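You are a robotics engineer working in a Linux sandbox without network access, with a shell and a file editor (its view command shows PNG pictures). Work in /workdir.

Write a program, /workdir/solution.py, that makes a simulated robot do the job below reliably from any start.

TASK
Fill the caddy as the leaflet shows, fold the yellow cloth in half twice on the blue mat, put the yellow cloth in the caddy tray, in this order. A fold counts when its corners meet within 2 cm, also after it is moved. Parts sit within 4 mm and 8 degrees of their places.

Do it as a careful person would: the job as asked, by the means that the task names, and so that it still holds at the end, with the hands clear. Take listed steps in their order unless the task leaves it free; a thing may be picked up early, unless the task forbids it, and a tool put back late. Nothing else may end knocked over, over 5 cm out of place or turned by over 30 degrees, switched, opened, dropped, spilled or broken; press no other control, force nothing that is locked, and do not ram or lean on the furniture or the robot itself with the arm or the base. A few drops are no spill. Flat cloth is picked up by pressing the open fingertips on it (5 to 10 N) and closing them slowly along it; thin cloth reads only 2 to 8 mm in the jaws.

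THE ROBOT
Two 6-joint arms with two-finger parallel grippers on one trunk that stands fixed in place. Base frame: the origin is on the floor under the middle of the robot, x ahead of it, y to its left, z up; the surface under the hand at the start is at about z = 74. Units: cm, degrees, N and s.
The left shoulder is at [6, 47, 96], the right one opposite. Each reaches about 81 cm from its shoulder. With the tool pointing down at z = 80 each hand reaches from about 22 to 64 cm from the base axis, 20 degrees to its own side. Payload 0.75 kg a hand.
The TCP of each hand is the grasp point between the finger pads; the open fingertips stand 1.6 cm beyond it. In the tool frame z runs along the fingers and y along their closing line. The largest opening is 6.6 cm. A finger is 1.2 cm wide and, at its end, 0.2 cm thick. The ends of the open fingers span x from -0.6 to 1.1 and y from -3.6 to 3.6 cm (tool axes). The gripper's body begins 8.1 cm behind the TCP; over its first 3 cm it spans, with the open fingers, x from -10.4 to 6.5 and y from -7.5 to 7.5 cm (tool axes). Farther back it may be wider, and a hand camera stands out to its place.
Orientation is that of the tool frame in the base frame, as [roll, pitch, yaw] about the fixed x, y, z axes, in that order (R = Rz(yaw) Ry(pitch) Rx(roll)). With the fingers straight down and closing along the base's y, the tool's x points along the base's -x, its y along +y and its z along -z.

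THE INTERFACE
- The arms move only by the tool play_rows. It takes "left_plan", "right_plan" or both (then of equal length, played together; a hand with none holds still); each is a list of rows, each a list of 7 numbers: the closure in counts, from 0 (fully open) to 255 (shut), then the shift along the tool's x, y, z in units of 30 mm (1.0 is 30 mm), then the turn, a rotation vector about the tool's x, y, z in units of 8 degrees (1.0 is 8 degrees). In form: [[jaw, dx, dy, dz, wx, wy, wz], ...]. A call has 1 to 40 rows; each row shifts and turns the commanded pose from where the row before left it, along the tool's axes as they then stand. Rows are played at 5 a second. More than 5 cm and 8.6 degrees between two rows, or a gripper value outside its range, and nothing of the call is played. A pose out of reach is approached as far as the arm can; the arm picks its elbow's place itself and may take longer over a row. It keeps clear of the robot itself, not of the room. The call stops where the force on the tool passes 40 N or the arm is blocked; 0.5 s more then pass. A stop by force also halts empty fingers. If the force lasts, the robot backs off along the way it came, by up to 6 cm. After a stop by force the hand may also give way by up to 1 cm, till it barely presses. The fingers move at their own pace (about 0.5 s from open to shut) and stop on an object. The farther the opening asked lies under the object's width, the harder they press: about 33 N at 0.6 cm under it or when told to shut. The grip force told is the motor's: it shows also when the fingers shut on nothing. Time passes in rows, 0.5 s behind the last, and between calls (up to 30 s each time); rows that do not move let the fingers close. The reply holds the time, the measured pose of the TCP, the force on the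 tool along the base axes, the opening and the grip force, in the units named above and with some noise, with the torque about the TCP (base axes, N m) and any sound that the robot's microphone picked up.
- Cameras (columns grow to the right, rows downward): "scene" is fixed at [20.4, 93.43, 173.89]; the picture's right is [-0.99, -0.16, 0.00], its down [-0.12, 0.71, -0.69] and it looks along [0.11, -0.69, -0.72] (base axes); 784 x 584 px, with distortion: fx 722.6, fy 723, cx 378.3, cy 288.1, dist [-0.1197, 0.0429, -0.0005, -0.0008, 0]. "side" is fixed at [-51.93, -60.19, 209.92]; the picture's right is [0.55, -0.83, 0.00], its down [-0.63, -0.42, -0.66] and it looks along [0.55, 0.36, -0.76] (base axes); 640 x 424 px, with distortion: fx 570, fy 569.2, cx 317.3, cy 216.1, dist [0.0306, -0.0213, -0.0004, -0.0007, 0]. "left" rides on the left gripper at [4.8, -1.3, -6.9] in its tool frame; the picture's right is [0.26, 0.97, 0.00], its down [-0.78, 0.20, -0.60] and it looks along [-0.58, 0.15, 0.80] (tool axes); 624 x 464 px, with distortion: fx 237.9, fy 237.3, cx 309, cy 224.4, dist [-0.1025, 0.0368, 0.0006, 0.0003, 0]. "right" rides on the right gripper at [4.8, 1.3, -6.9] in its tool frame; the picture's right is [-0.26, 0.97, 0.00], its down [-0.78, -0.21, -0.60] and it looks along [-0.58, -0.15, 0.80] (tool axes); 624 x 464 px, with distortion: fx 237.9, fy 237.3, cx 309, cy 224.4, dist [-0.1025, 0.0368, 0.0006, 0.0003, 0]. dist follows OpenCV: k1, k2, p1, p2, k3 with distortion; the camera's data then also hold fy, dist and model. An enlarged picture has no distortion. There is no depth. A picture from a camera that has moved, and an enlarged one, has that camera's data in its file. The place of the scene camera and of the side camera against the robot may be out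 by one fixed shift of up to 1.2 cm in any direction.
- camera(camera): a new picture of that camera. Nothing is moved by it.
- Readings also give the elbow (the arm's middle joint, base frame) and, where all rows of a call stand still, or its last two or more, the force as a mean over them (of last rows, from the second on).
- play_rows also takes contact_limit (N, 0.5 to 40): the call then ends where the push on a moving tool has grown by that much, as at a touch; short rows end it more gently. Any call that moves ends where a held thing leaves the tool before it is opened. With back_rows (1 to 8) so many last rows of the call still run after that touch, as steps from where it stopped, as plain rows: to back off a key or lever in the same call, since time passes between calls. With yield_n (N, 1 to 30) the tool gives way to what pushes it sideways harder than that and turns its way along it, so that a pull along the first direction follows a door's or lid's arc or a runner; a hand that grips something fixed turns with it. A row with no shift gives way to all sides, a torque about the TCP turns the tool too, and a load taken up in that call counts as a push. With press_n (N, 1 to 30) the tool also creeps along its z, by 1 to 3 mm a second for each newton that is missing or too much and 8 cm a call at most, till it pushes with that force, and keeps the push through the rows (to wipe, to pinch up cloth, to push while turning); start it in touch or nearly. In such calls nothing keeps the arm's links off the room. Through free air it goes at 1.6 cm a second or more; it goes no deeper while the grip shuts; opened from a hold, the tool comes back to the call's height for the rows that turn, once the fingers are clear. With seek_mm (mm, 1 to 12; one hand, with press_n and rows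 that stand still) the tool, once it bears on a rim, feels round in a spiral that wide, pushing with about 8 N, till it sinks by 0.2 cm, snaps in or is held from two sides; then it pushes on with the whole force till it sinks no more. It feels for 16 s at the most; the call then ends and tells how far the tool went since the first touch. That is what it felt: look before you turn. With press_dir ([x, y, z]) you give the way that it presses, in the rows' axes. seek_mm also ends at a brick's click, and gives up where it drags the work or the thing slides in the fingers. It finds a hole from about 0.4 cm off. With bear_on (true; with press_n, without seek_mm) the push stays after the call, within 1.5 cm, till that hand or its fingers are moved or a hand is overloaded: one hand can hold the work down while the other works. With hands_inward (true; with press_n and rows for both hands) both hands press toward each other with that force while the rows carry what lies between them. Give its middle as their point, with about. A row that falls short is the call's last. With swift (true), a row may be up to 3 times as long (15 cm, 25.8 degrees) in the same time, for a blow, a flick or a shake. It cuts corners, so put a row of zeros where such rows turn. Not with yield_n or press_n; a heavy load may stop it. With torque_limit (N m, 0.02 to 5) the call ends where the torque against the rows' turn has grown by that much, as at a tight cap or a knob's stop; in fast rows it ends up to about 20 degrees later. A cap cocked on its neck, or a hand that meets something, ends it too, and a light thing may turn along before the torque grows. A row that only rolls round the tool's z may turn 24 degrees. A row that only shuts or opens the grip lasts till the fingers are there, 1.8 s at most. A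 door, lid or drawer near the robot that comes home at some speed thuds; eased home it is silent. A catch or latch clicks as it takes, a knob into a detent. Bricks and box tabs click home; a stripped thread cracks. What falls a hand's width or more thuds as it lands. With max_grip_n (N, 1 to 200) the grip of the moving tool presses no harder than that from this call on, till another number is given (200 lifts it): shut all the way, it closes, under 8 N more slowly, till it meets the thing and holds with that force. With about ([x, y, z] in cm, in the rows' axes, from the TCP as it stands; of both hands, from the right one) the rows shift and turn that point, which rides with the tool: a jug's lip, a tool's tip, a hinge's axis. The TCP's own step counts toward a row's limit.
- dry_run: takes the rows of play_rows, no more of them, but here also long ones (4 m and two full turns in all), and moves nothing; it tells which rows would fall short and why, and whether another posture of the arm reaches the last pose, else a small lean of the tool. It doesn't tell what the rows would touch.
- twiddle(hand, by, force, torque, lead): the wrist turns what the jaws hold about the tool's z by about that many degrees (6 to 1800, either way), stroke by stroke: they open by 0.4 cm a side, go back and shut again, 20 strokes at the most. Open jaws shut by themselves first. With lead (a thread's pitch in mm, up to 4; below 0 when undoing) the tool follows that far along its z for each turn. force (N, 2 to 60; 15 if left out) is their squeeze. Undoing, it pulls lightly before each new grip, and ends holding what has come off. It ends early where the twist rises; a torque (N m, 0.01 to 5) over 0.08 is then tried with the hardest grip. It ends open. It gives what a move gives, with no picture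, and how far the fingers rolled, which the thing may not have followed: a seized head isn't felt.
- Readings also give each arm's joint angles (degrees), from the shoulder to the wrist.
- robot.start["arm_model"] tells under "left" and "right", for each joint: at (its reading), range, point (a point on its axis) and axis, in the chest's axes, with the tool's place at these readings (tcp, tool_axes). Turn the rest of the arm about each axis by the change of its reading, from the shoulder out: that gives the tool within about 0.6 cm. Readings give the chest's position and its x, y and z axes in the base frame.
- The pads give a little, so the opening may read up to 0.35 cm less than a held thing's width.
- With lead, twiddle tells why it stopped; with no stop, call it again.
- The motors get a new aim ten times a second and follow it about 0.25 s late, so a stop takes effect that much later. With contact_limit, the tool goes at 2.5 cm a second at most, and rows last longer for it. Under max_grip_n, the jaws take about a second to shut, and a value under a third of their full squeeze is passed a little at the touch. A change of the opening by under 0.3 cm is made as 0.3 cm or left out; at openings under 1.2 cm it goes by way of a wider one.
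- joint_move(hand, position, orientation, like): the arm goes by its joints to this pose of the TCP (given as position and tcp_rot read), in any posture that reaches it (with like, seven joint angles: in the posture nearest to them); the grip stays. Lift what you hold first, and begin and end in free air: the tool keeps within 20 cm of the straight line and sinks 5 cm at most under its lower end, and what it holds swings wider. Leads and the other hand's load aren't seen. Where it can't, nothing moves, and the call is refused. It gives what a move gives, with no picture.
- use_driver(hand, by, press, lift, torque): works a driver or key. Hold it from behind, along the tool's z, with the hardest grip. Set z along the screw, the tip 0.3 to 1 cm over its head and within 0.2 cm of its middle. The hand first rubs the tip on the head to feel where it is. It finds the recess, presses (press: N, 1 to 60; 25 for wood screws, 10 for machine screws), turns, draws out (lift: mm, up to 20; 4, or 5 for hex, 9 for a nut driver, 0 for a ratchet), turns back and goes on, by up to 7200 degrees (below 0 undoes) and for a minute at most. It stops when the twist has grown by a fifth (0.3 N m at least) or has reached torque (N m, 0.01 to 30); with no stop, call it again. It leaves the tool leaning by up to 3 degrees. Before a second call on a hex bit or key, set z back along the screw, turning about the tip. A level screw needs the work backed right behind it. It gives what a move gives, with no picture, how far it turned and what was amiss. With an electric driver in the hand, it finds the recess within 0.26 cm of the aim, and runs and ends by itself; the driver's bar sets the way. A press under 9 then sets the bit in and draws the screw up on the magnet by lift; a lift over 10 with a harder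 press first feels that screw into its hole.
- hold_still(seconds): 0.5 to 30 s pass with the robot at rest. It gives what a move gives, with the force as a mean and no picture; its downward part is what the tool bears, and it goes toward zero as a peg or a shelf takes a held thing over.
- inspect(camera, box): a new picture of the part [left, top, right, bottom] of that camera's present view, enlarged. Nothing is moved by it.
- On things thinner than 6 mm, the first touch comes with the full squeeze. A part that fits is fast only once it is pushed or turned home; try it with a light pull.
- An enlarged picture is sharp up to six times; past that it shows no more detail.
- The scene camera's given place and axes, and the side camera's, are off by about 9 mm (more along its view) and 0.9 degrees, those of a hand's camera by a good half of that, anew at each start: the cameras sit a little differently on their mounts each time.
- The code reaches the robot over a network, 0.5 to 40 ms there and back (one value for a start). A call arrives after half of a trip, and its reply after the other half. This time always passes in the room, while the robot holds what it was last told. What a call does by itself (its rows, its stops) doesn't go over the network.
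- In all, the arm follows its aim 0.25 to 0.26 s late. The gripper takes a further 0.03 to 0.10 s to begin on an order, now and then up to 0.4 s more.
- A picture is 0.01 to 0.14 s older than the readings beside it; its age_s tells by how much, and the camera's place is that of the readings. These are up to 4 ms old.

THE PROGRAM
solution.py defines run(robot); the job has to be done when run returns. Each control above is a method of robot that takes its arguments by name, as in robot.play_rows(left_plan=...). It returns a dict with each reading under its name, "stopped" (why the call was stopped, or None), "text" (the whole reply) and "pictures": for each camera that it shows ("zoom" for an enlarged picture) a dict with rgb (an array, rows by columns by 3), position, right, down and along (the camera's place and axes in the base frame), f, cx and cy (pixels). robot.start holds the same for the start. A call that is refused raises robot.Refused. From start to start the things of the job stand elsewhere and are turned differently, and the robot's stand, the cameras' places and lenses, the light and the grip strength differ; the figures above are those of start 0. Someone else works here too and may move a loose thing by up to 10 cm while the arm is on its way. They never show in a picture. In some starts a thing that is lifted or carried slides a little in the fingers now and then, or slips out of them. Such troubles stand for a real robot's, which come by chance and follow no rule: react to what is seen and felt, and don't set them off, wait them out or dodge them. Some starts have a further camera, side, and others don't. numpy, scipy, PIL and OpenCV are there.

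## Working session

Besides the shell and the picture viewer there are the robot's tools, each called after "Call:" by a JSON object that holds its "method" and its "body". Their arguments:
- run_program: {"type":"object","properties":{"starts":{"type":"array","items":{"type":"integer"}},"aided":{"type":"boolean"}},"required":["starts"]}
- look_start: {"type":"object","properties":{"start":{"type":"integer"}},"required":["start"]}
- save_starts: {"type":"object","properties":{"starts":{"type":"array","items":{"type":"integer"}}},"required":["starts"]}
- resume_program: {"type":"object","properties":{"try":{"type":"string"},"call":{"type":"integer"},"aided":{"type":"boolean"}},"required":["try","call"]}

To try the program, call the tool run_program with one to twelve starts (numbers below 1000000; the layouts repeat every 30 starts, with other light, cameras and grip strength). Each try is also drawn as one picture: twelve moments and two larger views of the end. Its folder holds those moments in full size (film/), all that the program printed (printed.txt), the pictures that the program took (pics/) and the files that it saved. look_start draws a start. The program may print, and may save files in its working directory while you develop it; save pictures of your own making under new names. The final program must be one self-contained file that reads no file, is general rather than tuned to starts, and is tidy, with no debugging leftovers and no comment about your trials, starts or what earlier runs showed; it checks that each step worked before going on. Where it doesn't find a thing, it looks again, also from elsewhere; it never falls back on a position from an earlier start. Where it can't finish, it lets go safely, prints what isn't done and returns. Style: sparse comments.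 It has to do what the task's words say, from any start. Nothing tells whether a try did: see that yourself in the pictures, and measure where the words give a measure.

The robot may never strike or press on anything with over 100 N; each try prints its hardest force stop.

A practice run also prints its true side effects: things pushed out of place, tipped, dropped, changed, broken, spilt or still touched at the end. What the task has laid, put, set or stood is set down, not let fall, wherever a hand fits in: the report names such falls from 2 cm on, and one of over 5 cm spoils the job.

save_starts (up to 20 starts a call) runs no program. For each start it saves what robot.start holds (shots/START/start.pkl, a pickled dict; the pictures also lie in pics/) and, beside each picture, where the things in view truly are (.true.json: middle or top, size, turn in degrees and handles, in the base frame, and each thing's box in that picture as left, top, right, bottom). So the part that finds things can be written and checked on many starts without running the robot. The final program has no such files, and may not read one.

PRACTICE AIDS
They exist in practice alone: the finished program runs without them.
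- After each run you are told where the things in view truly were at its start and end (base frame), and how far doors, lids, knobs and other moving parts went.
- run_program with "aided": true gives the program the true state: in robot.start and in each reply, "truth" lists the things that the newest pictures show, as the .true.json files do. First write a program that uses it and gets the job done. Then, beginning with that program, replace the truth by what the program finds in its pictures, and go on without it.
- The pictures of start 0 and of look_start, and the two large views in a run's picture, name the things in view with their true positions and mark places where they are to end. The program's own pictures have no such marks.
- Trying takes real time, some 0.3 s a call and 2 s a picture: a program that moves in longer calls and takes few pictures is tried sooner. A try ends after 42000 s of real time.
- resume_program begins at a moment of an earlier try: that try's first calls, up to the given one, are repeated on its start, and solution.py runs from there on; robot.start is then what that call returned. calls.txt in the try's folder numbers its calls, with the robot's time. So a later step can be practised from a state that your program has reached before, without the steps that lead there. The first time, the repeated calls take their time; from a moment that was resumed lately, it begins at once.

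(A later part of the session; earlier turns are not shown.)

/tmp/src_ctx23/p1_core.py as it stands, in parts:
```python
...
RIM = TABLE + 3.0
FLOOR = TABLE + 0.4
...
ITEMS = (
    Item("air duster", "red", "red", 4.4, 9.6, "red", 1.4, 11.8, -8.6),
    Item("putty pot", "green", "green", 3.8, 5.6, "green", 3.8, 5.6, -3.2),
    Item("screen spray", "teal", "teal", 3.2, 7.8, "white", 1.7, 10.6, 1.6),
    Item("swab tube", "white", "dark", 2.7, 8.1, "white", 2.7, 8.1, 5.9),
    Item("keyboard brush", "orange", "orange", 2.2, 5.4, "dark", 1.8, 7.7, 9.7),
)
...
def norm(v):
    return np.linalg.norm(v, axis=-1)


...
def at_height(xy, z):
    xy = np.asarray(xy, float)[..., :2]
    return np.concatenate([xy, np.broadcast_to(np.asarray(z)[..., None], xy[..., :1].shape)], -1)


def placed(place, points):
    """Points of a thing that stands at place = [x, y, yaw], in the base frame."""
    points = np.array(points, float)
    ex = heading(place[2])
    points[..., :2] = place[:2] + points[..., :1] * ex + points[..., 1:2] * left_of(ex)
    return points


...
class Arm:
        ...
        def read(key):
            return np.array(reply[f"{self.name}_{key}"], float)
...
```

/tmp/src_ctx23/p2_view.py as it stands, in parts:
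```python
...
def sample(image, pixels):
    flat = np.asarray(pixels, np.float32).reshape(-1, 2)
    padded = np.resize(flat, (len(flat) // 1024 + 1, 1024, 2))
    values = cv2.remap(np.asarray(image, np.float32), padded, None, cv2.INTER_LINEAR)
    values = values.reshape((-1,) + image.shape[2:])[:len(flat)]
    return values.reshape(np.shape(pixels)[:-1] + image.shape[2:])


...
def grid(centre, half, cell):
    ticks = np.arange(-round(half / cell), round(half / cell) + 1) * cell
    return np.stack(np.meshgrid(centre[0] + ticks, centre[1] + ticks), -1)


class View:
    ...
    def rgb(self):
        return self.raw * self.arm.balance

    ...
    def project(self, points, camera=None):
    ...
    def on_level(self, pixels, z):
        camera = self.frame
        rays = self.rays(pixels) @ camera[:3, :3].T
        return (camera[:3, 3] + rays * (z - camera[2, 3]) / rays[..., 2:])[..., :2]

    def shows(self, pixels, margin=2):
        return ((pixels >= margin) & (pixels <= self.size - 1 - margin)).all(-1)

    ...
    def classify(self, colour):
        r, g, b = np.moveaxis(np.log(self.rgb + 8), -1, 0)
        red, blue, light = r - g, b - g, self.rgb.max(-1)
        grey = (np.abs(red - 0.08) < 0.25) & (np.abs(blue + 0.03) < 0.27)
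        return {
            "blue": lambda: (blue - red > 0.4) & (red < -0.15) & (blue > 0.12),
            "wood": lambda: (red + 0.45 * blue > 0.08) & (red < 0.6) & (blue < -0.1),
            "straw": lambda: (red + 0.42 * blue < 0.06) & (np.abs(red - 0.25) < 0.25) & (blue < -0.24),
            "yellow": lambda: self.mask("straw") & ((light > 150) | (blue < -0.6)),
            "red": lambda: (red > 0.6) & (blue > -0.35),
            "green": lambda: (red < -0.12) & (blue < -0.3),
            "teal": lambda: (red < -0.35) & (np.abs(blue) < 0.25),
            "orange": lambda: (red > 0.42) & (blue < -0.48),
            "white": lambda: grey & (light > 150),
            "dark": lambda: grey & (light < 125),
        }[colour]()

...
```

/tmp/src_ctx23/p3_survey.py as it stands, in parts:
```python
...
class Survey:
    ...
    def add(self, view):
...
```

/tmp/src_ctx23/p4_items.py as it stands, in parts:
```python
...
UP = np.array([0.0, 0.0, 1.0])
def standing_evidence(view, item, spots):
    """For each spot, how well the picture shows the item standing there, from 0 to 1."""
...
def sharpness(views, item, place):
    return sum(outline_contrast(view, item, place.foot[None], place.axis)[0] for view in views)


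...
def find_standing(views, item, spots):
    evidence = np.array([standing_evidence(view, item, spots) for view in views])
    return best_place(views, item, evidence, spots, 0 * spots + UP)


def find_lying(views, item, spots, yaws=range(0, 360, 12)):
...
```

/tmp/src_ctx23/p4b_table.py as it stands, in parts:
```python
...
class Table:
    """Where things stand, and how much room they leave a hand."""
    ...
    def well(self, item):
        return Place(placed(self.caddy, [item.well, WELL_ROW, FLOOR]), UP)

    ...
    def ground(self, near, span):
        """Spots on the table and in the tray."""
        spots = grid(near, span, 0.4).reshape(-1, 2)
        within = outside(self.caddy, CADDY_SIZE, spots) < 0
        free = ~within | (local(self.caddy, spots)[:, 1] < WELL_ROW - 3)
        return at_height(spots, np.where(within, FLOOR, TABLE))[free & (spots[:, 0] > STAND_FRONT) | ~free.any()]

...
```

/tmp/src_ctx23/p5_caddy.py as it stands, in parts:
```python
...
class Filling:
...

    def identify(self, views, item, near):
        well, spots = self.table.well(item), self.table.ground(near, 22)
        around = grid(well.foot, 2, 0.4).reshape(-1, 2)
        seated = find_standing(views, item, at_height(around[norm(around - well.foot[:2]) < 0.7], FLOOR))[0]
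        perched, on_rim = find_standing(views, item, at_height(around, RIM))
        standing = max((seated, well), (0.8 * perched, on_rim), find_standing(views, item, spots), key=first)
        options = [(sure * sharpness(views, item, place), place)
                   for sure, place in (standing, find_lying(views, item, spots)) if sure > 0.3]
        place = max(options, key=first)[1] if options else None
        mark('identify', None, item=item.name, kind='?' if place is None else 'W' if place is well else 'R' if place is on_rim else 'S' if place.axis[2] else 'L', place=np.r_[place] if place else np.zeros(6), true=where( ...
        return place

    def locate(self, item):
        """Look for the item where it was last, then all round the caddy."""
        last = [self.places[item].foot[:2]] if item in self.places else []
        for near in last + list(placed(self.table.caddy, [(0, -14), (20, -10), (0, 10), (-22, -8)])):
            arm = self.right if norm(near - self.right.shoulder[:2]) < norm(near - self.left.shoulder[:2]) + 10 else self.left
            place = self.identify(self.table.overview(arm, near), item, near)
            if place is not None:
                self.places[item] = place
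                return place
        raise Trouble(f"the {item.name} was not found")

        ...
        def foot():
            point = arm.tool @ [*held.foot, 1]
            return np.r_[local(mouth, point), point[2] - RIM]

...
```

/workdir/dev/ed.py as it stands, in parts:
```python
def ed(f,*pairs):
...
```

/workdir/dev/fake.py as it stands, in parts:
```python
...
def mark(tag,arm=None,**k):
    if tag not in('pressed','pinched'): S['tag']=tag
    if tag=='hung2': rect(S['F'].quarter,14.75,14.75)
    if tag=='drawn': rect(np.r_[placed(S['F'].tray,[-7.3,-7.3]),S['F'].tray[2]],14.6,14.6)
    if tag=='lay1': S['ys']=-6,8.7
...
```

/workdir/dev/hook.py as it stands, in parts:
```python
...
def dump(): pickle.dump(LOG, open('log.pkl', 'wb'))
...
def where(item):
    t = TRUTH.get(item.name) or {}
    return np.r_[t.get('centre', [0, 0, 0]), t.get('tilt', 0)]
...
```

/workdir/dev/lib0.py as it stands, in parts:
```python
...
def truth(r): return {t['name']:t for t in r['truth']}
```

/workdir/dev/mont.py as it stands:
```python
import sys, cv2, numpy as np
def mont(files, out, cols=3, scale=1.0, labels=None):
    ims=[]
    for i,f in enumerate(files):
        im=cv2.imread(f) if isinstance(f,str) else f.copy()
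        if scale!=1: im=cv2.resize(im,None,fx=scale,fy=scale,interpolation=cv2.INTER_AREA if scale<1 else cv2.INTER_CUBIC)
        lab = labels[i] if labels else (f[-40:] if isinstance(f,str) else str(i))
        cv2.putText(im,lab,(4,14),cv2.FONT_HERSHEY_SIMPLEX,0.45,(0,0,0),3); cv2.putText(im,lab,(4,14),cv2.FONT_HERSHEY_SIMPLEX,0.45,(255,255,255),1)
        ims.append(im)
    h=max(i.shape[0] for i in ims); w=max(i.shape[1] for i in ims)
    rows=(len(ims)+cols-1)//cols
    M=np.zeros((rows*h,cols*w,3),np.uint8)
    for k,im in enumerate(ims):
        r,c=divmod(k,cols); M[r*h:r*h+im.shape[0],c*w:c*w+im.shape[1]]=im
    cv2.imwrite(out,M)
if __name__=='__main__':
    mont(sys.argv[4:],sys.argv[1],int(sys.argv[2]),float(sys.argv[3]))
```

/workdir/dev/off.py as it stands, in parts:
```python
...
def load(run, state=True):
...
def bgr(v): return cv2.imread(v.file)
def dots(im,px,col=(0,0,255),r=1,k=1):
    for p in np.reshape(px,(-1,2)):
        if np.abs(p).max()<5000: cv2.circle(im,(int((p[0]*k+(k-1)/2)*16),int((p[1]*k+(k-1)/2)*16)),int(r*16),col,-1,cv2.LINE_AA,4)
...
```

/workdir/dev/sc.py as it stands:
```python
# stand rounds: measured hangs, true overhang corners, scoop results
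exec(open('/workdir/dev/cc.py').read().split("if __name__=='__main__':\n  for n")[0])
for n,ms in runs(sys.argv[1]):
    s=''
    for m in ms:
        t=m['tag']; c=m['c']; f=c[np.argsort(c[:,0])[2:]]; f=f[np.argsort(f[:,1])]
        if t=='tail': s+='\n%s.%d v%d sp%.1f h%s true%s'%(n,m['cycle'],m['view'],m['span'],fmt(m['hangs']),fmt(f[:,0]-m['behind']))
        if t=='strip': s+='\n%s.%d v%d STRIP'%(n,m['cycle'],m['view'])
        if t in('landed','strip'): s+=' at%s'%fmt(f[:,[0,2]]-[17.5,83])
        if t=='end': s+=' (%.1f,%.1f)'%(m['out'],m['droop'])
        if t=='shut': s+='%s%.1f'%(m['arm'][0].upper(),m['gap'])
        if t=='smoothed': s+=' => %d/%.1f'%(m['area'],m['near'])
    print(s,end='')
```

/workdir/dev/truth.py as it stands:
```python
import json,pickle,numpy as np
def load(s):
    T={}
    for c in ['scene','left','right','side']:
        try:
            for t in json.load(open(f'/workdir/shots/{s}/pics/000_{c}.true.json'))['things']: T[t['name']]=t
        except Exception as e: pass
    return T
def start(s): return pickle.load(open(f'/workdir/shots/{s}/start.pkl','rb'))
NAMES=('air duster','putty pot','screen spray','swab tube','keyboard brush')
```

```bash
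cd /workdir; cat > dev/idv.py <<'E'
exec(open('/workdir/dev/off.py').read())
# idv.py RUN_startN call... : the three overview views before an identify, cropped on the well
D=load(sys.argv[1]); ims=[]
for call in map(int,sys.argv[2:]):
    m=[m for m in D['marks'] if m['tag']=='identify' and m['call']==call][0]
    print(m['kind'],m['place'],m['true'])
    for i in range(m['view']-2,m['view']+1):
        v=D['view'](i); im=bgr(v); c=v.project(np.r_[m['true'][:2],78]).astype(int)
        print(v.truth.get('caddy',{}).get('centre'),[k for k in v.truth])
        im=cv2.copyMakeBorder(im,100,100,100,100,0)[c[1]+50:c[1]+150,c[0]+34:c[0]+166]
        ims.append(cv2.resize(im,(396,300),interpolation=cv2.INTER_CUBIC))
mont(ims,'/workdir/view/a.png',3,1,['']*len(ims))
E
python3 dev/idv.py 132_start120 208 333 430; grep "identify" runs/132_start120/log.txt | cut -c1-230 | sed -n 8,12p; grep "overview" runs/132_start120/log.txt | cut -c1-130
```

```text
R [ 56.25 -29.73  77.     0.     0.     1.  ] [ 56.6 -30.6  78.2   0. ]
[48.4, -19.0, 75.5] ['air duster', 'putty pot', 'screen spray', 'swab tube', 'keyboard brush', 'yellow cloth', 'blue mat', 'caddy tray', 'caddy', 'leaflet', 'fan carton', 'white spares box right front ear', 'white spares box right side', 'white spares box inner wall', 'white spares box wall top']
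[48.4, -19.0, 75.5] ['air duster', 'putty pot', 'screen spray', 'swab tube', 'keyboard brush', 'yellow cloth', 'blue mat', 'caddy tray', 'caddy', 'leaflet', 'fan carton', 'white spares box right front ear', 'white spares box right side', 'white spares box inner wall', 'white spares box wall top']
[48.4, -19.0, 75.5] ['air duster', 'putty pot', 'screen spray', 'swab tube', 'keyboard brush', 'yellow cloth', 'blue mat', 'caddy tray', 'caddy', 'leaflet', 'fan carton', 'white spares box right front ear', 'white spares box right side', 'white spares box inner wall', 'white spares box wall top']
R [ 56.21 -25.47  77.     0.     0.     1.  ] [ 56.6 -26.1  78.2   0. ]
[48.0, -14.7, 75.5] ['air duster', 'putty pot', 'screen spray', 'swab tube', 'keyboard brush', 'yellow cloth', 'blue mat', 'caddy tray', 'caddy', 'leaflet', 'fan carton', 'white spares box right front ear', 'white spares box right side', 'white spares box inner wall', 'white spares box wall top']
[48.0, -14.7, 75.5] ['air duster', 'putty pot', 'screen spray', 'swab tube', 'keyboard brush', 'yellow cloth', 'blue mat', 'caddy tray', 'caddy', 'leaflet', 'fan carton', 'white spares box right front ear', 'white spares box right side', 'white spares box inner wall', 'white spares box wall top']
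[48.0, -14.7, 75.5] ['air duster', 'putty pot', 'screen spray', 'swab tube', 'keyboard brush', 'yellow cloth', 'blue mat', 'caddy tray', 'caddy', 'leaflet', 'fan carton', 'white spares box right front ear', 'white spares box right side', 'white spares box inner wall', 'white spares box wall top']
R [ 55.81 -23.81  77.     0.     0.     1.  ] [ 57.  -26.5  78.2   0. ]
[48.2, -15.3, 75.5] ['air duster', 'putty pot', 'screen spray', 'swab tube', 'keyboard brush', 'yellow cloth', 'blue mat', 'caddy tray', 'caddy', 'leaflet', 'fan carton', 'white spares box right front ear', 'white spares box right side', 'white spares box inner wall', 'white spares box wall top']
[48.2, -15.3, 75.5] ['air duster', 'putty pot', 'screen spray', 'swab tube', 'keyboard brush', 'yellow cloth', 'blue mat', 'caddy tray', 'caddy', 'leaflet', 'fan carton', 'white spares box right front ear', 'white spares box right side', 'white spares box inner wall', 'white spares box wall top']
[48.2, -15.3, 75.5] ['air duster', 'putty pot', 'screen spray', 'swab tube', 'keyboard brush', 'yellow cloth', 'blue mat', 'caddy tray', 'caddy', 'leaflet', 'fan carton', 'white spares box right front ear', 'white spares box right side', 'white spares box inner wall', 'white spares box wall top']
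[175 257 316] MARK identify 6.61 6.58 {'item': 'swab tube', 'kind': 'W', 'place': array([ 58.09, -25.78,  74.4 ,   0.  ,   0.  ,   1.  ]), 'true': array([ 57.7, -26.4,  78.4,   0. ])}
[181 267 325] MARK identify 6.61 6.58 {'item': 'keyboard brush', 'kind': 'S', 'place': array([ 27.28, -27.27,  74.  ,   0.  ,   0.  ,   1.  ]), 'true': array([ 26.7, -27.7,  77.8,   0. ])}
[208 306 370] MARK identify 6.61 6.58 {'item': 'keyboard brush', 'kind': 'R', 'place': array([ 56.25, -29.73,  77.  ,   0.  ,   0.  ,   1.  ]), 'true': array([ 56.6, -30.6,  78.2,   0. ])}
[264 370 457] MARK identify 6.61 6.61 {'item': 'keyboard brush', 'kind': 'L', 'place': array([ 59.31, -26.64,  75.1 ,  -0.36,  -0.93,   0.  ]), 'true': array([ 56.8, -31.2,  76.6, 120. ])}
[292 413 506] MARK identify 6.61 6.55 {'item': 'keyboard brush', 'kind': 'L', 'place': array([ 55.02, -34.17,  75.1 ,   0.36,   0.93,   0.  ]), 'true': array([ 55.4, -31.3,  76.5,  65. ])}
[50 82 120] MARK overview 6.61 6.61 {'fits': 3, 'moved': array([-0.05, -0.02, -0.03])}
[76 119 161] MARK overview 6.61 6.58 {'fits': 3, 'moved': array([-0.35, -0.19,  0.43])}
[82 128 171] MARK overview 6.61 6.58 {'fits': 3, 'moved': array([ 0.02, -0.08,  0.01])}
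[110 166 213] MARK overview 6.61 6.58 {'fits': 3, 'moved': array([-0.17, -0.12, -0.34])}
[116 176 223] MARK overview 6.61 6.58 {'fits': 3, 'moved': array([-0.02, -0.07, -0.02])}
[142 210 261] MARK overview 6.61 6.61 {'fits': 3, 'moved': array([-0.29, -0.19, -0.59])}
[148 220 271] MARK overview 6.61 6.61 {'fits': 3, 'moved': array([-0.02, -0.02, -0.06])}
[175 257 314] MARK overview 6.61 6.58 {'fits': 3, 'moved': array([-0.1 , -0.18, -0.5 ])}
[181 267 325] MARK overview 6.61 6.58 {'fits': 3, 'moved': array([-0.01, -0.01, -0.04])}
[208 306 370] MARK overview 6.61 6.58 {'fits': 3, 'moved': array([-0.07, -0.31, -0.71])}
[264 370 456] MARK overview 6.61 6.61 {'fits': 3, 'moved': array([-0.19,  4.46,  1.63])}
[292 413 505] MARK overview 6.61 6.55 {'fits': 3, 'moved': array([-0.06,  0.02,  0.16])}
[309 445 537] MARK overview 6.61 6.61 {'fits': 3, 'moved': array([-0.03, -0.04,  0.01])}
[333 485 582] MARK overview 6.61 6.55 {'fits': 3, 'moved': array([-0.08, -0.13, -0.48])}
[400 562 689] MARK overview 6.61 6.58 {'fits': 3, 'moved': array([ 0.18, -0.29,  2.19])}
[430 601 728] MARK overview 6.61 6.58 {'fits': 3, 'moved': array([-0.01, -0.32, -0.77])}
```

View /workdir/view/a.png

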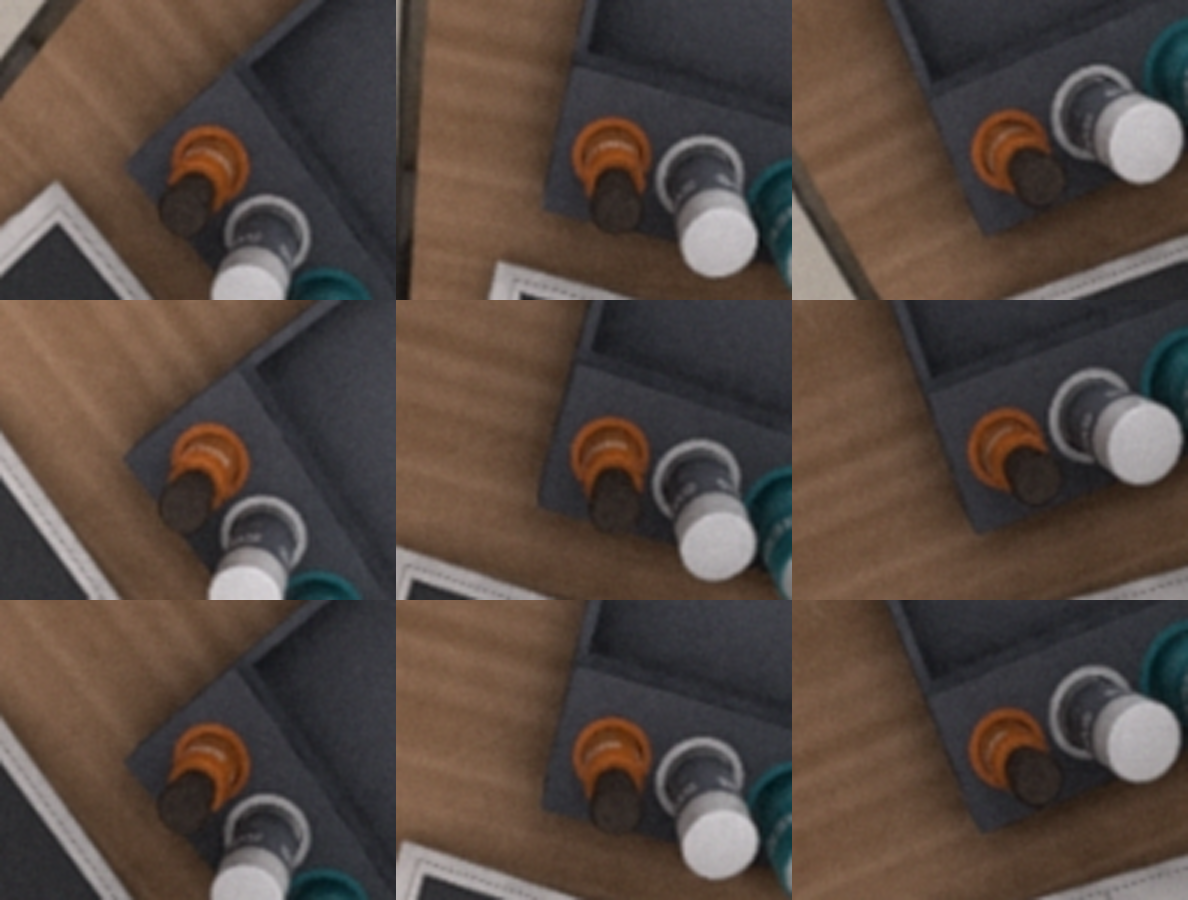

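```bash
cd /workdir; ls runs | wc -l; du -sh runs; df -h . | tail -1; cat > /tmp/a.py <<'E'
import glob,pickle,collections,numpy as np
H={'air duster':11.8,'putty pot':5.6,'screen spray':10.6,'swab tube':8.1,'keyboard brush':7.7}
C=collections.Counter(); odd=[]
for r in sorted(glob.glob('/workdir/runs/*')):
    try: D=pickle.load(open(r+'/log.pkl','rb'))
    except Exception: continue
    for m in D.get('marks',[]):
        if m['tag']!='identify' or 'true' not in m: continue
        t=m['true']; z=t[2]-H[m['item']]/2
        k='tilt' if t[3]>8 and t[3]<80 or 100<t[3]<170 else 'lie' if t[3]>8 and t[3]<170 else 'upside' if t[3]>=170 else 'table' if z<74.2 else 'floor' if z<74.7 else 'part' if z<76.7 else 'rim'
        C[m['kind'],k]+=1
        if (m['kind'],k) not in (('W','floor'),('S','table'),('S','floor'),('L','lie')): odd.append((r.split('/')[-1],m['call'],m['item'][:5],m['kind'],k,round(z,1),t[3]))
print(C)
for o in odd: print(*o)
E
python3 /tmp/a.py; cat dev/ie.py | head -30
```

```text
208
11G	runs
/dev/vda        252G   12G   70G  15% /
exec(open('/workdir/dev/off.py').read())
# ie.py RUNGLOB [item]: replay identify at every identify mark; error against truth less the run's calibration shift
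def mark(*a,**k): OUT.update(k)
def where(i): return None
OUT={}; E={}
for run in sorted(sum((glob.glob('/workdir/runs/'+g) for g in sys.argv[1].split(',')),[])):
    if not os.path.exists(run+'/log.pkl'): continue
    D=load(run.split('/')[-1])
    if 'state' not in D: continue
    cad=D['state']['caddy'].copy(); shift=None; s=''
    T=Table.__new__(Table); T.left,T.right=D['arms']['left'],D['arms']['right']; T.places={}; F=Filling(T)
    for m in D['marks']:
        if m['tag']=='overview':
            cad=cad+m['moved']; c={t['name']:t for t in D['views'][m['view']]['reply']['truth']}.get('caddy')
            if shift is None and c: shift=np.r_[cad[:2]-c['centre'][:2],0]
        if m['tag']=='identify' and shift is not None and (len(sys.argv)<3 or sys.argv[2] in m['item']):
            it=[i for i in ITEMS if i.name==m['item']][0]; T.caddy=cad
            V=[D['view'](i) for i in range(m['view']-2,m['view']+1)]
            if it.name not in V[1].truth or c and norm(cad[:2]-c['centre'][:2]-shift[:2])>1: continue
            p=F.identify(V,it,V[1].on_level(V[1].size*[.5,.25],77))
            e=np.full(3,9.) if p is None else p.foot+p.axis*it.height/2-m['true'][:3]-shift
            E.setdefault((it.name,OUT['kind']),[]).append(norm(e[:2]))
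            if norm(e)>.4: s+=' %s:%s v%d %.1f(t%d,was %.1f)'%(it.name[-4:],OUT['kind'],m['view'],norm(e),m['true'][3],norm(m['place'][:3]+m['place'][3:]*it.height/2-m['true'][:3]-shift))
    if s: print(run.split('/')[-1],s)
for k,v in sorted(E.items()): print(k,len(v),'med %.2f'%np.median(v),'90%% %.2f'%np.percentile(v,90))Traceback (most recent call last):
  File "/tmp/a.py", line 11, in <module>
    C[m['kind'],k]+=1
      ~^^^^^^^^
KeyError: 'kind'
```

```bash
cd /workdir; sed -i "s/or 'true' not in m/or 'true' not in m or 'kind' not in m/" /tmp/a.py; python3 /tmp/a.py
```

```text
Counter({('S', 'table'): 272, ('W', 'floor'): 253, ('S', 'floor'): 33, ('L', 'lie'): 19, ('R', 'floor'): 15, ('L', 'tilt'): 9, ('?', 'lie'): 3, ('W', 'lie'): 3, ('S', 'lie'): 2, ('?', 'table'): 2, ('S', 'tilt'): 1, ('?', 'tilt'): 1, ('R', 'lie'): 1})
057_start32 231 keybo L tilt 72.6 117.0
057_start32 258 keybo L tilt 72.8 64.0
057_start36 180 scree ? lie 70.7 90.0
068_start32 202 swab  S lie 74.2 90.0
068_start38 251 keybo R floor 74.4 0.0
068_start38 269 keybo R floor 74.4 0.0
068_start38 336 keybo R floor 74.4 0.0
068_start38 371 keybo L tilt 72.6 117.0
068_start38 398 keybo L tilt 72.6 66.0
068_start38 412 keybo S tilt 72.6 66.0
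068_start38 444 keybo S lie 71.2 90.0
068_start50 117 scree ? table 74.0 0.0
090_start60 201 keybo R floor 74.4 0.0
090_start60 292 keybo R floor 74.4 0.0
090_start65 121 scree ? tilt 71.1 78.0
090_start65 127 scree L tilt 71.1 78.0
090_start68 236 keybo R floor 74.4 0.0
090_start68 251 keybo R floor 74.4 0.0
090_start68 291 keybo R lie 74.2 90.0
090_start68 305 keybo W lie 74.2 90.0
090_start69 208 keybo R floor 74.4 0.0
090_start69 239 keybo ? lie 74.2 90.0
090_start69 245 keybo ? lie 74.2 90.0
090_start69 251 keybo W lie 74.2 90.0
125_start94 170 scree R floor 74.4 0.0
125_start98 233 keybo R floor 74.4 0.0
125_start98 268 keybo L tilt 72.4 117.0
132_start110 117 scree ? table 74.0 0.0
132_start120 208 keybo R floor 74.4 0.0
132_start120 264 keybo L tilt 72.8 120.0
132_start120 292 keybo L tilt 72.6 65.0
132_start120 333 keybo R floor 74.4 0.0
132_start120 430 keybo R floor 74.4 0.0
132_start124 166 scree R floor 74.4 0.0
132_start128 252 keybo R floor 74.4 0.0
132_start128 282 keybo L tilt 72.6 118.0
132_start128 331 keybo W lie 71.2 90.0
```

```bash
cd /workdir; cat > dev/wd.py <<'E'
exec(open('/workdir/dev/off.py').read())
# dataset of overview triples with caddy estimate and which items are truly seated
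def triples(g='0[5-9]*,1*'):
  for run in sorted(sum((glob.glob('/workdir/runs/'+x) for x in g.split(',')),[])):
    if not os.path.exists(run+'/log.pkl') or not os.path.exists(run+'/pics'): continue
    try: D=load(run.split('/')[-1])
    except Exception: continue
    if 'bal' not in D.get('state',{}) or len(D['files'])!=D['n']: continue
    cad=D['state']['caddy'].copy()
    for m in D.get('marks',[]):
        if m['tag']=='overview':
            cad=cad+m['moved']; V=[D['view'](i) for i in range(m['view']-2,m['view']+1)]
            tr={}; [tr.update(v.truth) for v in V]
            T=Table.__new__(Table); T.left,T.right=D['arms']['left'],D['arms']['right']; T.places={}; T.caddy=cad
            yield run.split('/')[-1],m['call'],T,V,tr
def seated(T,tr,it):
    t=tr.get(it.name); return bool(t) and norm(t['centre'][:2]-T.well(it).foot[:2])<2 and t.get('tilt',0)<8
E
cat > /tmp/b.py <<'E'
exec(open('/workdir/dev/wd.py').read())
it=ITEMS[4]; R={True:[],False:[]}; G=[]; seen=set()
for run,call,T,V,tr in triples():
    s=seated(T,tr,it)
    if (run,s) in seen: continue
    seen.add((run,s))
    for v in V:
        p=v.project(T.well(it).foot+it.height*UP)
        if not v.shows(p): continue
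        c=np.log(sample(v.rgb,p[None])[0]+8); g=np.log(np.median(sample(v.rgb,v.project(placed(T.caddy,[(9.7,7.9,RIM),(7.8,8.3,RIM),(11.4,8.3,RIM),(11.5,12.5,RIM),(5.9,7.7,RIM)]))),0)+8)
        R[s].append([c[0]-c[1],c[2]-c[1],c[1],*(c-g)])
    G.append([g[0]-g[1],g[2]-g[1],g[1]])
for k in R: print(k,len(R[k])); print(np.percentile(R[k],(1,5,25,50,75,95,99),axis=0))
print(np.percentile(G,(1,5,25,50,75,95,99),axis=0))
E
time python3 /tmp/b.py
```

```text
True 156
[[ 0.14 -0.31  3.86 -0.16 -0.31 -0.49]
 [ 0.15 -0.19  3.9  -0.15 -0.29 -0.46]
 [ 0.16 -0.17  3.99 -0.12 -0.26 -0.43]
 [ 0.17 -0.17  4.04 -0.1  -0.25 -0.41]
 [ 0.18 -0.15  4.08 -0.08 -0.23 -0.38]
 [ 0.19 -0.14  4.13 -0.06 -0.2  -0.35]
 [ 0.32 -0.13  4.42  0.12  0.14 -0.03]]
False 165
[[ 0.02 -0.39  3.42 -0.46 -0.46 -0.53]
 [ 0.06 -0.38  3.69 -0.21 -0.25 -0.35]
 [ 0.28 -0.37  4.57  0.53  0.26 -0.07]
 [ 0.3  -0.35  4.66  0.57  0.3  -0.05]
 [ 0.31 -0.31  4.72  0.6   0.32 -0.01]
 [ 0.32 -0.04  4.77  0.68  0.43  0.1 ]
 [ 0.33 -0.02  4.85  1.1   0.88  0.59]]
[[-0.   -0.09  3.54]
 [ 0.01 -0.08  3.7 ]
 [ 0.02 -0.03  4.15]
 [ 0.03 -0.01  4.28]
 [ 0.05  0.    4.37]
 [ 0.09  0.01  4.43]
 [ 0.1   0.02  4.46]]
real	0m39.568s
user	0m30.115s
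sys	0m1.438s
```

```bash
cd /workdir; grep -n '"dark"' src/*.py | cut -c1-170; python3 - <<'E'
import sys; sys.path.insert(0,'dev')
from ed import ed
ed('src/p1_core.py','2.2, 5.4, "dark", 1.8','2.2, 5.4, "brown", 1.8')
ed('src/p2_view.py','''            "white": lambda: grey''','''            "brown": lambda: (np.abs(red - 0.17) < 0.07) & (np.abs(blue + 0.16) < 0.09) & (light < 95),
            "white": lambda: grey''')
s=open('src/p4_items.py').read().replace('"dark"','"brown"'); open('src/p4_items.py','w').write(s)
ed('src/p5_caddy.py',('    def identify','    def locate'),'''    def in_well(self, views, item):
        """How well the pictures show the item in its well, from 0 to 1."""
        foot = self.table.well(item).foot
        around = at_height(grid(foot, 0.4, 0.4).reshape(-1, 2), FLOOR)
        return find_standing(views, item, around)[0]

    def identify(self, views, item, near):
        well, spots = self.table.well(item), self.table.ground(near, 22)
        standing = max((self.in_well(views, item), well), find_standing(views, item, spots), key=first)
        options = [(sure * sharpness(views, item, place), place)
                   for sure, place in (standing, find_lying(views, item, spots)) if sure > 0.3]
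        place = max(options, key=first)[1] if options else None
        mark('identify', None, item=item.name, kind='?' if place is None else 'W' if place is well else 'S' if place.axis[2] else 'L', place=np.r_[place] if place else np.zeros(6), true=where(item))  # dev
        return place

''')
E
cat > /tmp/b.py <<'E'
exec(open('/workdir/dev/wd.py').read())
R={}
for run,call,T,V,tr in triples():
    c=tr.get('caddy')
    if not c or norm(T.caddy[:2]-c['centre'][:2])>1.6: continue
    for it in ITEMS:
        if not all(v.shows(v.project(T.well(it).foot+it.height*UP)) for v in V) or it.name not in tr: continue
        foot=T.well(it).foot; around=at_height(grid(foot,.4,.4).reshape(-1,2),FLOOR)
        e=np.sort([standing_evidence(v,it,around) for v in V],0)[-2:].mean(0).max()
        aim=V[1].on_level(V[1].size*[.5,.25],77)
        R.setdefault((it.name,seated(T,tr,it)),[]).append((e,norm(aim-foot[:2]),run,call))
pickle.dump(R,open('/tmp/R.pkl','wb'))
for k in sorted(R):
    e=np.array([r[0] for r in R[k]]); print(k,len(e),np.percentile(e,(0,1,5,50,95,99,100)),[(r[2],r[3],round(r[0],2),round(r[1])) for r in (sorted(R[k])[:3] if k[1] else sorted(R[k])[-3:])])
E
time python3 /tmp/b.py
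```

```text
src/p1_core.py:34:    Item("swab tube", "white", "dark", 2.7, 8.1, "white", 2.7, 8.1, 5.9),
src/p1_core.py:35:    Item("keyboard brush", "orange", "orange", 2.2, 5.4, "dark", 1.8, 7.7, 9.7),
src/p2_view.py:88:            "dark": lambda: grey & (light < 125),
src/p3_survey.py:65:    return edge_marks(view, "caddy", "dark", caddy, *silhouette(view, caddy), span)
src/p3_survey.py:131:                      for colour, line in (("dark", points - gap), ("wood", points + gap)))
src/p4_items.py:25:                      0.6 * (item.cap == "dark"))
src/p4_items.py:31:    return (top * np.maximum(label, 0.7 * from_above * (item.cap != "dark"))
src/p4_items.py:63:    if axis[2] and item.cap == "dark":
src/p4_items.py:117:    elif item.cap == "dark":
src/p6_cloth.py:100:    votes, fingers = np.zeros(spots.shape[:3]), np.all([view.mask("dark") for view in views], 0)
src/p7_fold.py:231:        patch = Patch([self.peer(right, tray, 30)], tray, FLOOR + 0.7, ["dark"])
src/p7_fold.py:573:        patch = Patch([self.peer(right, tray, 30)], tray, FLOOR + 0.7, ["dark"])
('air duster', np.False_) 79 [0.   0.   0.   0.   0.   0.03 0.13] [('132_start101', 63, np.float64(0.0), 35), ('057_start41', 57, np.float64(0.0), 35), ('053_start1', 75, np.float64(0.13), 9)]
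('air duster', True) 590 [0.24 0.44 0.73 1.   1.   1.   1.  ] [('068_start32', 138, np.float64(0.24), 38), ('057_start32', 133, np.float64(0.36), 35), ('057_start32', 117, np.float64(0.39), 37)]
('keyboard brush', np.False_) 512 [0.   0.   0.   0.01 0.13 0.2  0.48] [('057_start32', 197, np.float64(0.24), 4), ('090_start68', 291, np.float64(0.25), 4), ('090_start68', 305, np.float64(0.48), 1)]
('keyboard brush', True) 63 [0.36 0.48 0.59 0.82 0.93 0.97 0.98] [('125_start94', 244, np.float64(0.36), 1), ('068_start38', 336, np.float64(0.56), 3), ('125_start98', 233, np.float64(0.59), 1)]
('putty pot', np.False_) 228 [0.   0.   0.   0.   0.32 0.35 0.37] [('125_start74', 77, np.float64(0.35), 6), ('057_start37', 79, np.float64(0.35), 7), ('068_start58', 103, np.float64(0.37), 4)]
('putty pot', True) 465 [0.44 0.75 0.82 1.   1.   1.   1.  ] [('068_start38', 412, np.float64(0.44), 21), ('054_start35', 157, np.float64(0.5), 32), ('054_start38', 289, np.float64(0.62), 12)]
('screen spray', np.False_) 345 [0.   0.   0.   0.01 0.36 0.47 0.51] [('057_start33', 50, np.float64(0.5), 31), ('068_start31', 59, np.float64(0.5), 28), ('057_start31', 58, np.float64(0.51), 28)]
('screen spray', True) 326 [0.37 0.48 0.64 1.   1.   1.   1.  ] [('132_start120', 400, np.float64(0.37), 16), ('125_start94', 244, np.float64(0.39), 7), ('068_start32', 171, np.float64(0.47), 28)]
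('swab tube', np.False_) 428 [0.   0.   0.   0.   0.5  0.75 0.9 ] [('125_start94', 189, np.float64(0.77), 39), ('090_start64', 165, np.float64(0.82), 38), ('132_start124', 187, np.float64(0.9), 38)]
('swab tube', True) 211 [0.38 0.52 0.77 1.   1.   1.   1.  ] [('125_start94', 219, np.float64(0.38), 32), ('090_start60', 178, np.float64(0.51), 31), ('132_start124', 222, np.float64(0.51), 31)]
real	5m37.682s
user	5m30.667s
sys	0m2.560s
```

```bash
cd /workdir; cat > /tmp/c.py <<'E'
exec(open('/workdir/dev/wd.py').read())
ims=[]
for r,c,k in (('090_start68',305,4),('132_start124',187,3),('125_start94',244,4),('132_start120',400,2),('068_start58',103,1)):
  for run,call,T,V,tr in triples(r):
    if call!=c: continue
    it=ITEMS[k]
    for v in V:
        im=cv2.resize(bgr(v),None,fx=3,fy=3,interpolation=cv2.INTER_CUBIC); f=T.well(it).foot
        dots(im,v.project(np.array([f+it.height*UP,f+2.6*UP])),(0,0,255),2,3); p=(v.project(f+4*UP)*3).astype(int)
        ims.append(cv2.copyMakeBorder(im,300,300,300,300,0)[p[1]+200:p[1]+400,p[0]+170:p[0]+430])
mont([ims[3*(i%5)+i//5] for i in range(15)],'/workdir/view/a.png',5,1,['']*len(ims))
E
python3 /tmp/c.py
```

```text
(no output)
```

View /workdir/view/a.png

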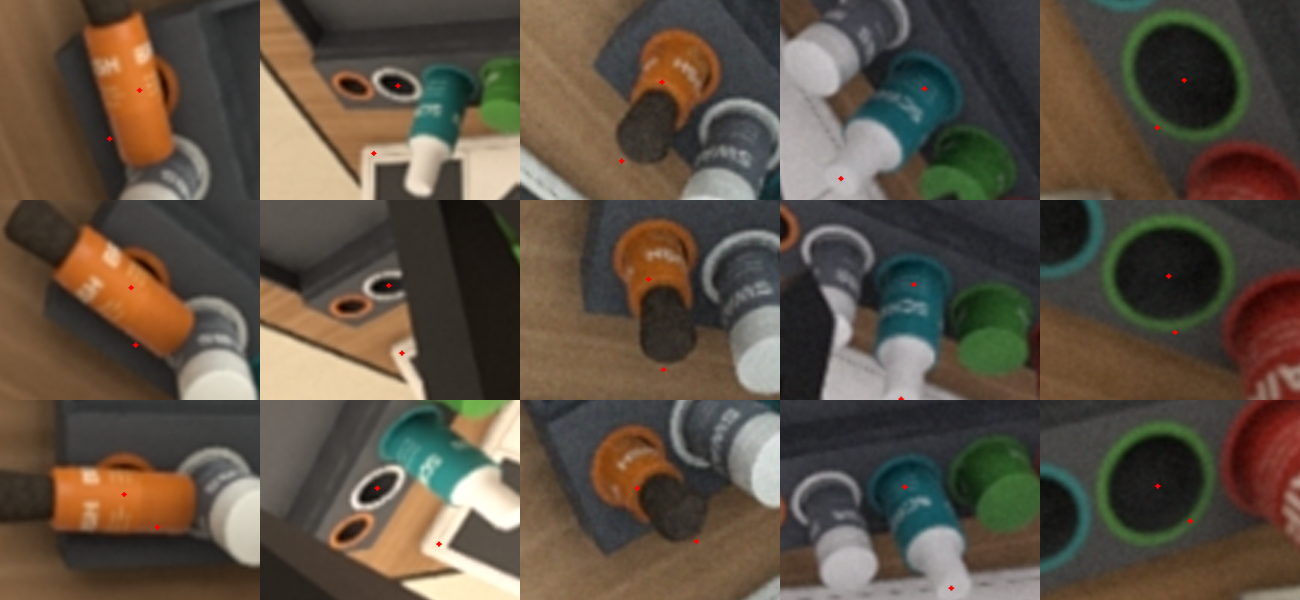

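```bash
cd /workdir; cat > /tmp/b.py <<'E'
exec(open('/workdir/dev/wd.py').read())
R={}
for run,call,T,V,tr in triples(sys.argv[1]):
    c=tr.get('caddy')
    if not c or norm(T.caddy[:2]-c['centre'][:2])>1.6: continue
    aim=V[1].on_level(V[1].size*[.5,.25],77)
    for it in ITEMS:
        foot=T.well(it).foot
        if norm(aim-foot[:2])>12 or it.name not in tr: continue
        around=at_height(grid(foot,.8,.4).reshape(-1,2),FLOOR)
        e=np.sort([standing_evidence(v,it,around) for v in V],0)[-2:].mean(0).max()
        b=np.median([np.median(sample(v.rgb.max(-1),v.project(at_height(grid(foot,.6,.3),RIM)))) for v in V])
        R.setdefault((it.name,bool(seated(T,tr,it))),[]).append((float(e),float(b),run,call))
pickle.dump(R,open('/tmp/R%s.pkl'%sys.argv[2],'wb'))
E
python3 /tmp/b.py '05*,09*' 1 & python3 /tmp/b.py '06*,1*' 2; wait; cat > /tmp/c.py <<'E'
import pickle,numpy as np
np.set_printoptions(precision=2,suppress=True)
A,B=(pickle.load(open('/tmp/R%d.pkl'%i,'rb')) for i in (1,2))
for k in sorted(A):
    r=A[k]+B.get(k,[]); e=np.array([x[:2] for x in r]); print(k,len(e),*np.percentile(e,(0,2,50,98,100),axis=0).T,[x[2:] for x in (sorted(r)[:2] if k[1] else sorted(r)[-2:])])
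E
python3 /tmp/c.py
```

```text
('air duster', False) 1 [0.17 0.17 0.17 0.17 0.17] [176.8 176.8 176.8 176.8 176.8] [('053_start1', 75)]
('air duster', True) 182 [0.91 0.91 1.   1.   1.  ] [ 97.98 102.73 131.28 162.86 183.02] [('125_start96', 169), ('090_start65', 199)]
('keyboard brush', False) 137 [0.01 0.01 0.1  0.24 0.48] [  8.2    9.97  20.4  113.12 227.52] [('090_start68', 291), ('090_start68', 305)]
('keyboard brush', True) 61 [0.59 0.59 0.82 0.96 0.98] [114.18 123.82 146.35 165.25 171.03] [('132_start128', 252), ('057_start30', 218)]
('putty pot', False) 67 [0.   0.09 0.28 0.36 0.37] [19.35 20.63 28.57 35.27 36.27] [('057_start45', 76), ('068_start58', 103)]
('putty pot', True) 196 [0.82 0.9  1.   1.   1.  ] [ 66.65  70.8  100.8  137.33 143.6 ] [('125_start98', 233), ('068_start38', 336)]
('screen spray', False) 131 [0.   0.   0.   0.52 0.59] [13.27 14.77 25.42 30.62 31.75] [('132_start121', 126), ('090_start61', 132)]
('screen spray', True) 197 [0.52 0.64 1.   1.   1.  ] [ 59.67  71.67  94.63 133.22 138.27] [('125_start94', 170), ('132_start124', 166)]
('swab tube', False) 131 [0.   0.   0.07 0.27 0.43] [ 13.79  16.16  22.64  28.13 156.62] [('132_start110', 148), ('057_start43', 149)]
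('swab tube', True) 134 [0.82 0.88 1.   1.   1.  ] [ 63.72  68.24  86.44 144.67 156.59] [('090_start68', 291), ('090_start68', 305)]
```

```bash
cd /workdir; python3 dev/sc.py 132 | cut -c1-200; sed -n '/^def park/,/^class /p' src/p3_survey.py | head -50; tail -30 src/p3_survey.py
```

```text
101.1 v96 sp25.4 h[17.0,25.0] true[25.1,24.2] at[[2.5,-4.2],[-1.7,0.4]] (1.0,5.5)R0.0 (2.3,4.3)R0.0 (1.0,5.7)R0.0
101.2 v136 sp24.5 h[24.8,23.8] true[24.8,23.0] at[[1.4,-2.6],[0.5,-2.5]] (1.0,3.5)R1.9 (0.5,3.8)L2.4
103.1 v92 sp23.8 h[26.0,25.0] true[25.3,24.4] at[[1.7,-1.9],[1.7,-1.6]] (-0.1,3.2)R0.0 (1.1,2.3)R0.0 (1.0,2.3)R0.0
103.2 v131 sp25.9 h[24.0,25.4] true[23.2,25.0] at[[1.4,-1.9],[0.4,-2.2]] (-0.1,3.1)R0.0 (1.0,2.3)R0.0 (1.0,2.3)R0.0
107.2 v110 sp22.0 h[21.4,25.6] true[20.6,24.4] at[[2.1,-0.2],[1.5,0.1]] (2.6,1.9)R2.0 (2.9,0.7)L1.8
107.2 v122 sp26.0 h[26.0,27.0] true[24.8,25.8] at[[1.4,-0.4],[2.0,-0.7]] (2.0,1.2)R1.8 (2.5,1.2)L2.0
107.2 v134 sp24.6 h[27.2,27.4] true[26.0,25.7] => 98/0.7
107.2 v143 STRIP at[[2.8,-0.6],[2.2,-1.0]] (3.2,1.0)R2.6 (3.5,0.4)L2.6
110.1 v95 sp23.0 h[24.2,26.0] true[22.5,25.6] at[[0.0,-1.5],[1.7,-1.3]] (0.5,2.7)R1.3 (1.6,2.0)L2.0
110.1 v107 sp26.9 h[27.2,28.6] true[28.2,28.3] at[[1.4,-3.8],[0.8,-2.5]] (0.4,4.3)R0.0 (0.2,4.5)R0.0 (0.2,4.5)R0.0
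110.3 v170 sp23.6 h[25.6,27.2] true[24.9,26.7] at[[2.3,-0.4],[1.7,-1.9]] (1.7,1.6)R0.0 (1.9,1.5)R0.0 (1.6,1.6)R0.0
113.1 v96 sp25.5 h[25.0,27.8] true[24.5,28.2] at[[2.1,-1.9],[1.3,-2.8]] (0.4,3.2)R0.0 (0.7,3.4)R0.0 (0.7,3.4)R0.0
113.2 v136 sp25.4 h[25.2,26.0] true[25.1,25.1] at[[2.2,-1.6],[1.6,-1.6]] (0.8,2.7)R1.8 (1.9,2.2)L1.8
113.2 v148 sp26.6 h[27.2,26.8] true[26.9,26.2] at[[1.5,-1.9],[1.0,-2.6]] (0.8,2.5)R1.8 (1.9,2.5)L1.8
113.2 v160 sp26.8 h[27.2,26.2] true[27.1,25.1] at[[2.2,-2.1],[1.5,-1.3]] (0.7,2.8)R1.6 (2.0,1.9)L1.8
113.2 v172 sp27.7 h[27.6,26.0] true[27.4,26.3] at[[1.5,-1.7],[0.2,-2.9]] (0.8,2.5)R1.8 (1.0,3.4)L1.8
113.2 v184 sp26.7 h[27.2,26.2] true[27.1,24.9] at[[2.4,-1.8],[1.8,-1.3]] (0.5,2.8)R1.6 (1.9,2.0)L1.8
113.2 v196 sp27.4 h[27.2,27.2] true[26.9,26.3] at[[1.4,-2.2],[1.1,-2.3]] (1.1,2.5)R1.8 (1.6,2.3)L1.8
113.2 v208 sp27.4 h[26.8,27.4] true[26.7,26.5] at[[1.8,-2.2],[0.9,-2.3]] (0.7,3.0)R0.0 (1.7,2.3)R0.0 (1.7,2.2)R0.0
118.1 v94 sp23.7 h[20.8,23.8] true[24.0,22.7] at[[2.3,-4.3],[1.4,-1.4]] (1.1,5.3)R1.7 (1.4,3.0)L1.7
118.1 v106 sp28.9 h[28.8,27.0] true[27.6,26.4] at[[2.0,-1.4],[1.8,-2.3]] (1.7,2.3)R1.7 (0.7,3.2)L1.7
118.1 v118 sp25.8 h[26.4,27.4] true[26.4,26.4] => 100/0.6
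118.1 v127 STRIP at[[2.1,-2.2],[2.4,-2.9]] (1.7,3.4)R2.5 (2.9,2.0)L2.2
119.2 v113 sp22.0 h[24.2,25.2] true[22.5,24.6] at[[0.9,-1.1],[1.4,-2.2]] (1.3,2.2)R0.0 (1.9,1.9)R0.0 (1.9,1.9)R0.0
119.3 v152 sp23.4 h[26.0,26.6] true[25.5,25.9] at[[1.4,-2.6],[2.1,-1.2]] (0.7,3.2)R0.0 (1.9,2.5)R0.0 (1.9,2.5)R0.0
120.2 v142 sp25.5 h[25.8,26.0] true[25.0,25.0] at[[2.0,-0.7],[1.8,-1.0]] (2.3,0.8)R2.0 (2.0,1.5)L2.0
120.2 v154 sp25.4 h[27.4,27.4] true[26.4,26.5] => 91/3.3
120.2 v169 sp23.7 h[25.6,25.8] true[24.8,24.9] at[[0.9,-2.1],[1.4,-1.8]] (0.5,2.7)R2.5 (1.4,2.2)L1.7
120.2 v181 sp27.6 h[26.6,27.0] true[25.2,26.4] at[[1.7,-0.4],[1.4,-2.0]] (2.2,0.4)R2.0 (1.9,2.2)L2.0
120.2 v193 sp25.6 h[27.2,27.4] true[26.7,26.5] => 89/2.9
120.2 v208 sp23.6 h[25.4,25.4] true[24.8,24.9] at[[0.7,-2.1],[0.5,-2.3]] (0.5,2.3)R0.0 (0.5,2.5)R0.0 (0.5,2.5)R0.0
121.2 v116 sp24.3 h[24.0,25.2] true[23.3,24.4] at[[1.6,0.0],[1.6,-0.4]] (1.9,0.5)R2.0 (2.0,0.5)L2.0
121.2 v128 sp25.0 h[28.8,27.8] true[27.9,26.1] at[[1.6,-1.9],[2.5,0.3]] (0.4,2.8)R2.0 (2.6,1.3)L2.0
121.2 v140 sp26.2 h[25.6,28.6] true[26.5,27.8] at[[1.0,-3.6],[0.9,-2.3]] (0.7,4.0)R2.0 (0.1,3.4)L2.0
121.2 v152 sp25.6 h[25.8,27.0] true[24.9,26.5] => 98/0.6
121.2 v160 STRIP at[[2.5,0.0],[2.6,-0.9]] (2.5,1.8)R2.3 (2.8,1.6)L2.3
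124.5 v167 sp23.1 h[24.4,24.2] true[24.4,23.7] at[[2.2,-1.8],[1.6,-1.7]] (0.2,2.8)R0.0 (0.5,2.7)R0.0 (0.2,2.8)R0.0
126.2 v120 sp25.2 h[25.0,24.4] true[24.6,23.4] at[[2.1,-1.9],[2.4,-0.9]] (0.5,3.1)R1.6 (2.2,2.0)L2.0
126.2 v132 sp26.7 h[27.8,27.0] true[27.0,26.4] at[[2.0,-0.5],[1.7,-2.2]] (2.0,1.8)R2.0 (0.2,3.2)L2.0
126.2 v144 sp25.2 h[27.4,27.2] true[27.0,26.5] => 99/0.5
126.2 v152 STRIP at[[2.9,-1.4],[2.2,-1.9]] (1.3,2.5)R2.3 (3.2,1.5)L2.3
128.2 v137 sp24.4 h[24.8,23.4] true[25.0,21.0] at[[0.8,-2.5],[1.4,-0.4]] (1.0,3.0)R1.2 (1.4,1.6)L2.0
def park(arm):
    rest = pose((30, 48 * arm.side), 106, 0)
    if norm(arm.pose[:3] - rest[:3]) > 4:
        travel(arm, rest)


def survey_table(robot, left, right):
    survey = Survey((left, right))
    views = [View(arm, robot.start["pictures"][arm.name]) for arm in (left, right)]
    park(right)
    for y in (22, 42, 2):
        left.move(pose((36, y), 112, 0), wait=1)
        views.append(look(left))
        balance_colours(views[2:])
        survey.mat = find_rectangle(views, "blue", MAT_SIZE, range(-180, 0, 3))
        if survey.mat is not None:
            break
    else:
        raise Trouble("the blue mat was not found")
    survey.add(views[-1])

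    def near_mat(*spots):
        return list(placed(np.r_[survey.mat[:2], wrap(survey.mat[2], 90)], spots))

    def wells():
        return [] if survey.caddy is None else [placed(survey.caddy, [0, WELL_ROW])]

    survey.tour(left, lambda: near_mat((0, -12), (-12, 12), (-12, -14), (10, -18), (10, 12)))
    park(left)
    survey.tour(right, lambda: near_mat((0, -26), (-14, -24)) + wells())
    survey.refine()
    if survey.refine() > 1 or survey.caddy is None:
        raise Trouble("the mat and the caddy could not be measured")
    return survey


def survey_table(robot, left, right):
    survey = Survey((left, right))
    views = [View(arm, robot.start["pictures"][arm.name]) for arm in (left, right)]
    park(right)
    for y in (22, 42, 2):
        left.move(pose((36, y), 112, 0), wait=1)
        views.append(look(left))
        balance_colours(views[2:])
        survey.mat = find_rectangle(views, "blue", MAT_SIZE, range(-180, 0, 3))
        if survey.mat is not None:
            break
    else:
        raise Trouble("the blue mat was not found")
    survey.add(views[-1])

    def near_mat(*spots):
        return list(placed(np.r_[survey.mat[:2], wrap(survey.mat[2], 90)], spots))

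    def wells():
        return [] if survey.caddy is None else [placed(survey.caddy, [0, WELL_ROW])]

    survey.tour(left, lambda: near_mat((0, -12), (-12, 12), (-12, -14), (10, -18), (10, 12)))
    park(left)
    survey.tour(right, lambda: near_mat((0, -26), (-14, -24)) + wells())
    survey.refine()
    if survey.refine() > 1 or survey.caddy is None:
        raise Trouble("the mat and the caddy could not be measured")
    return survey
```

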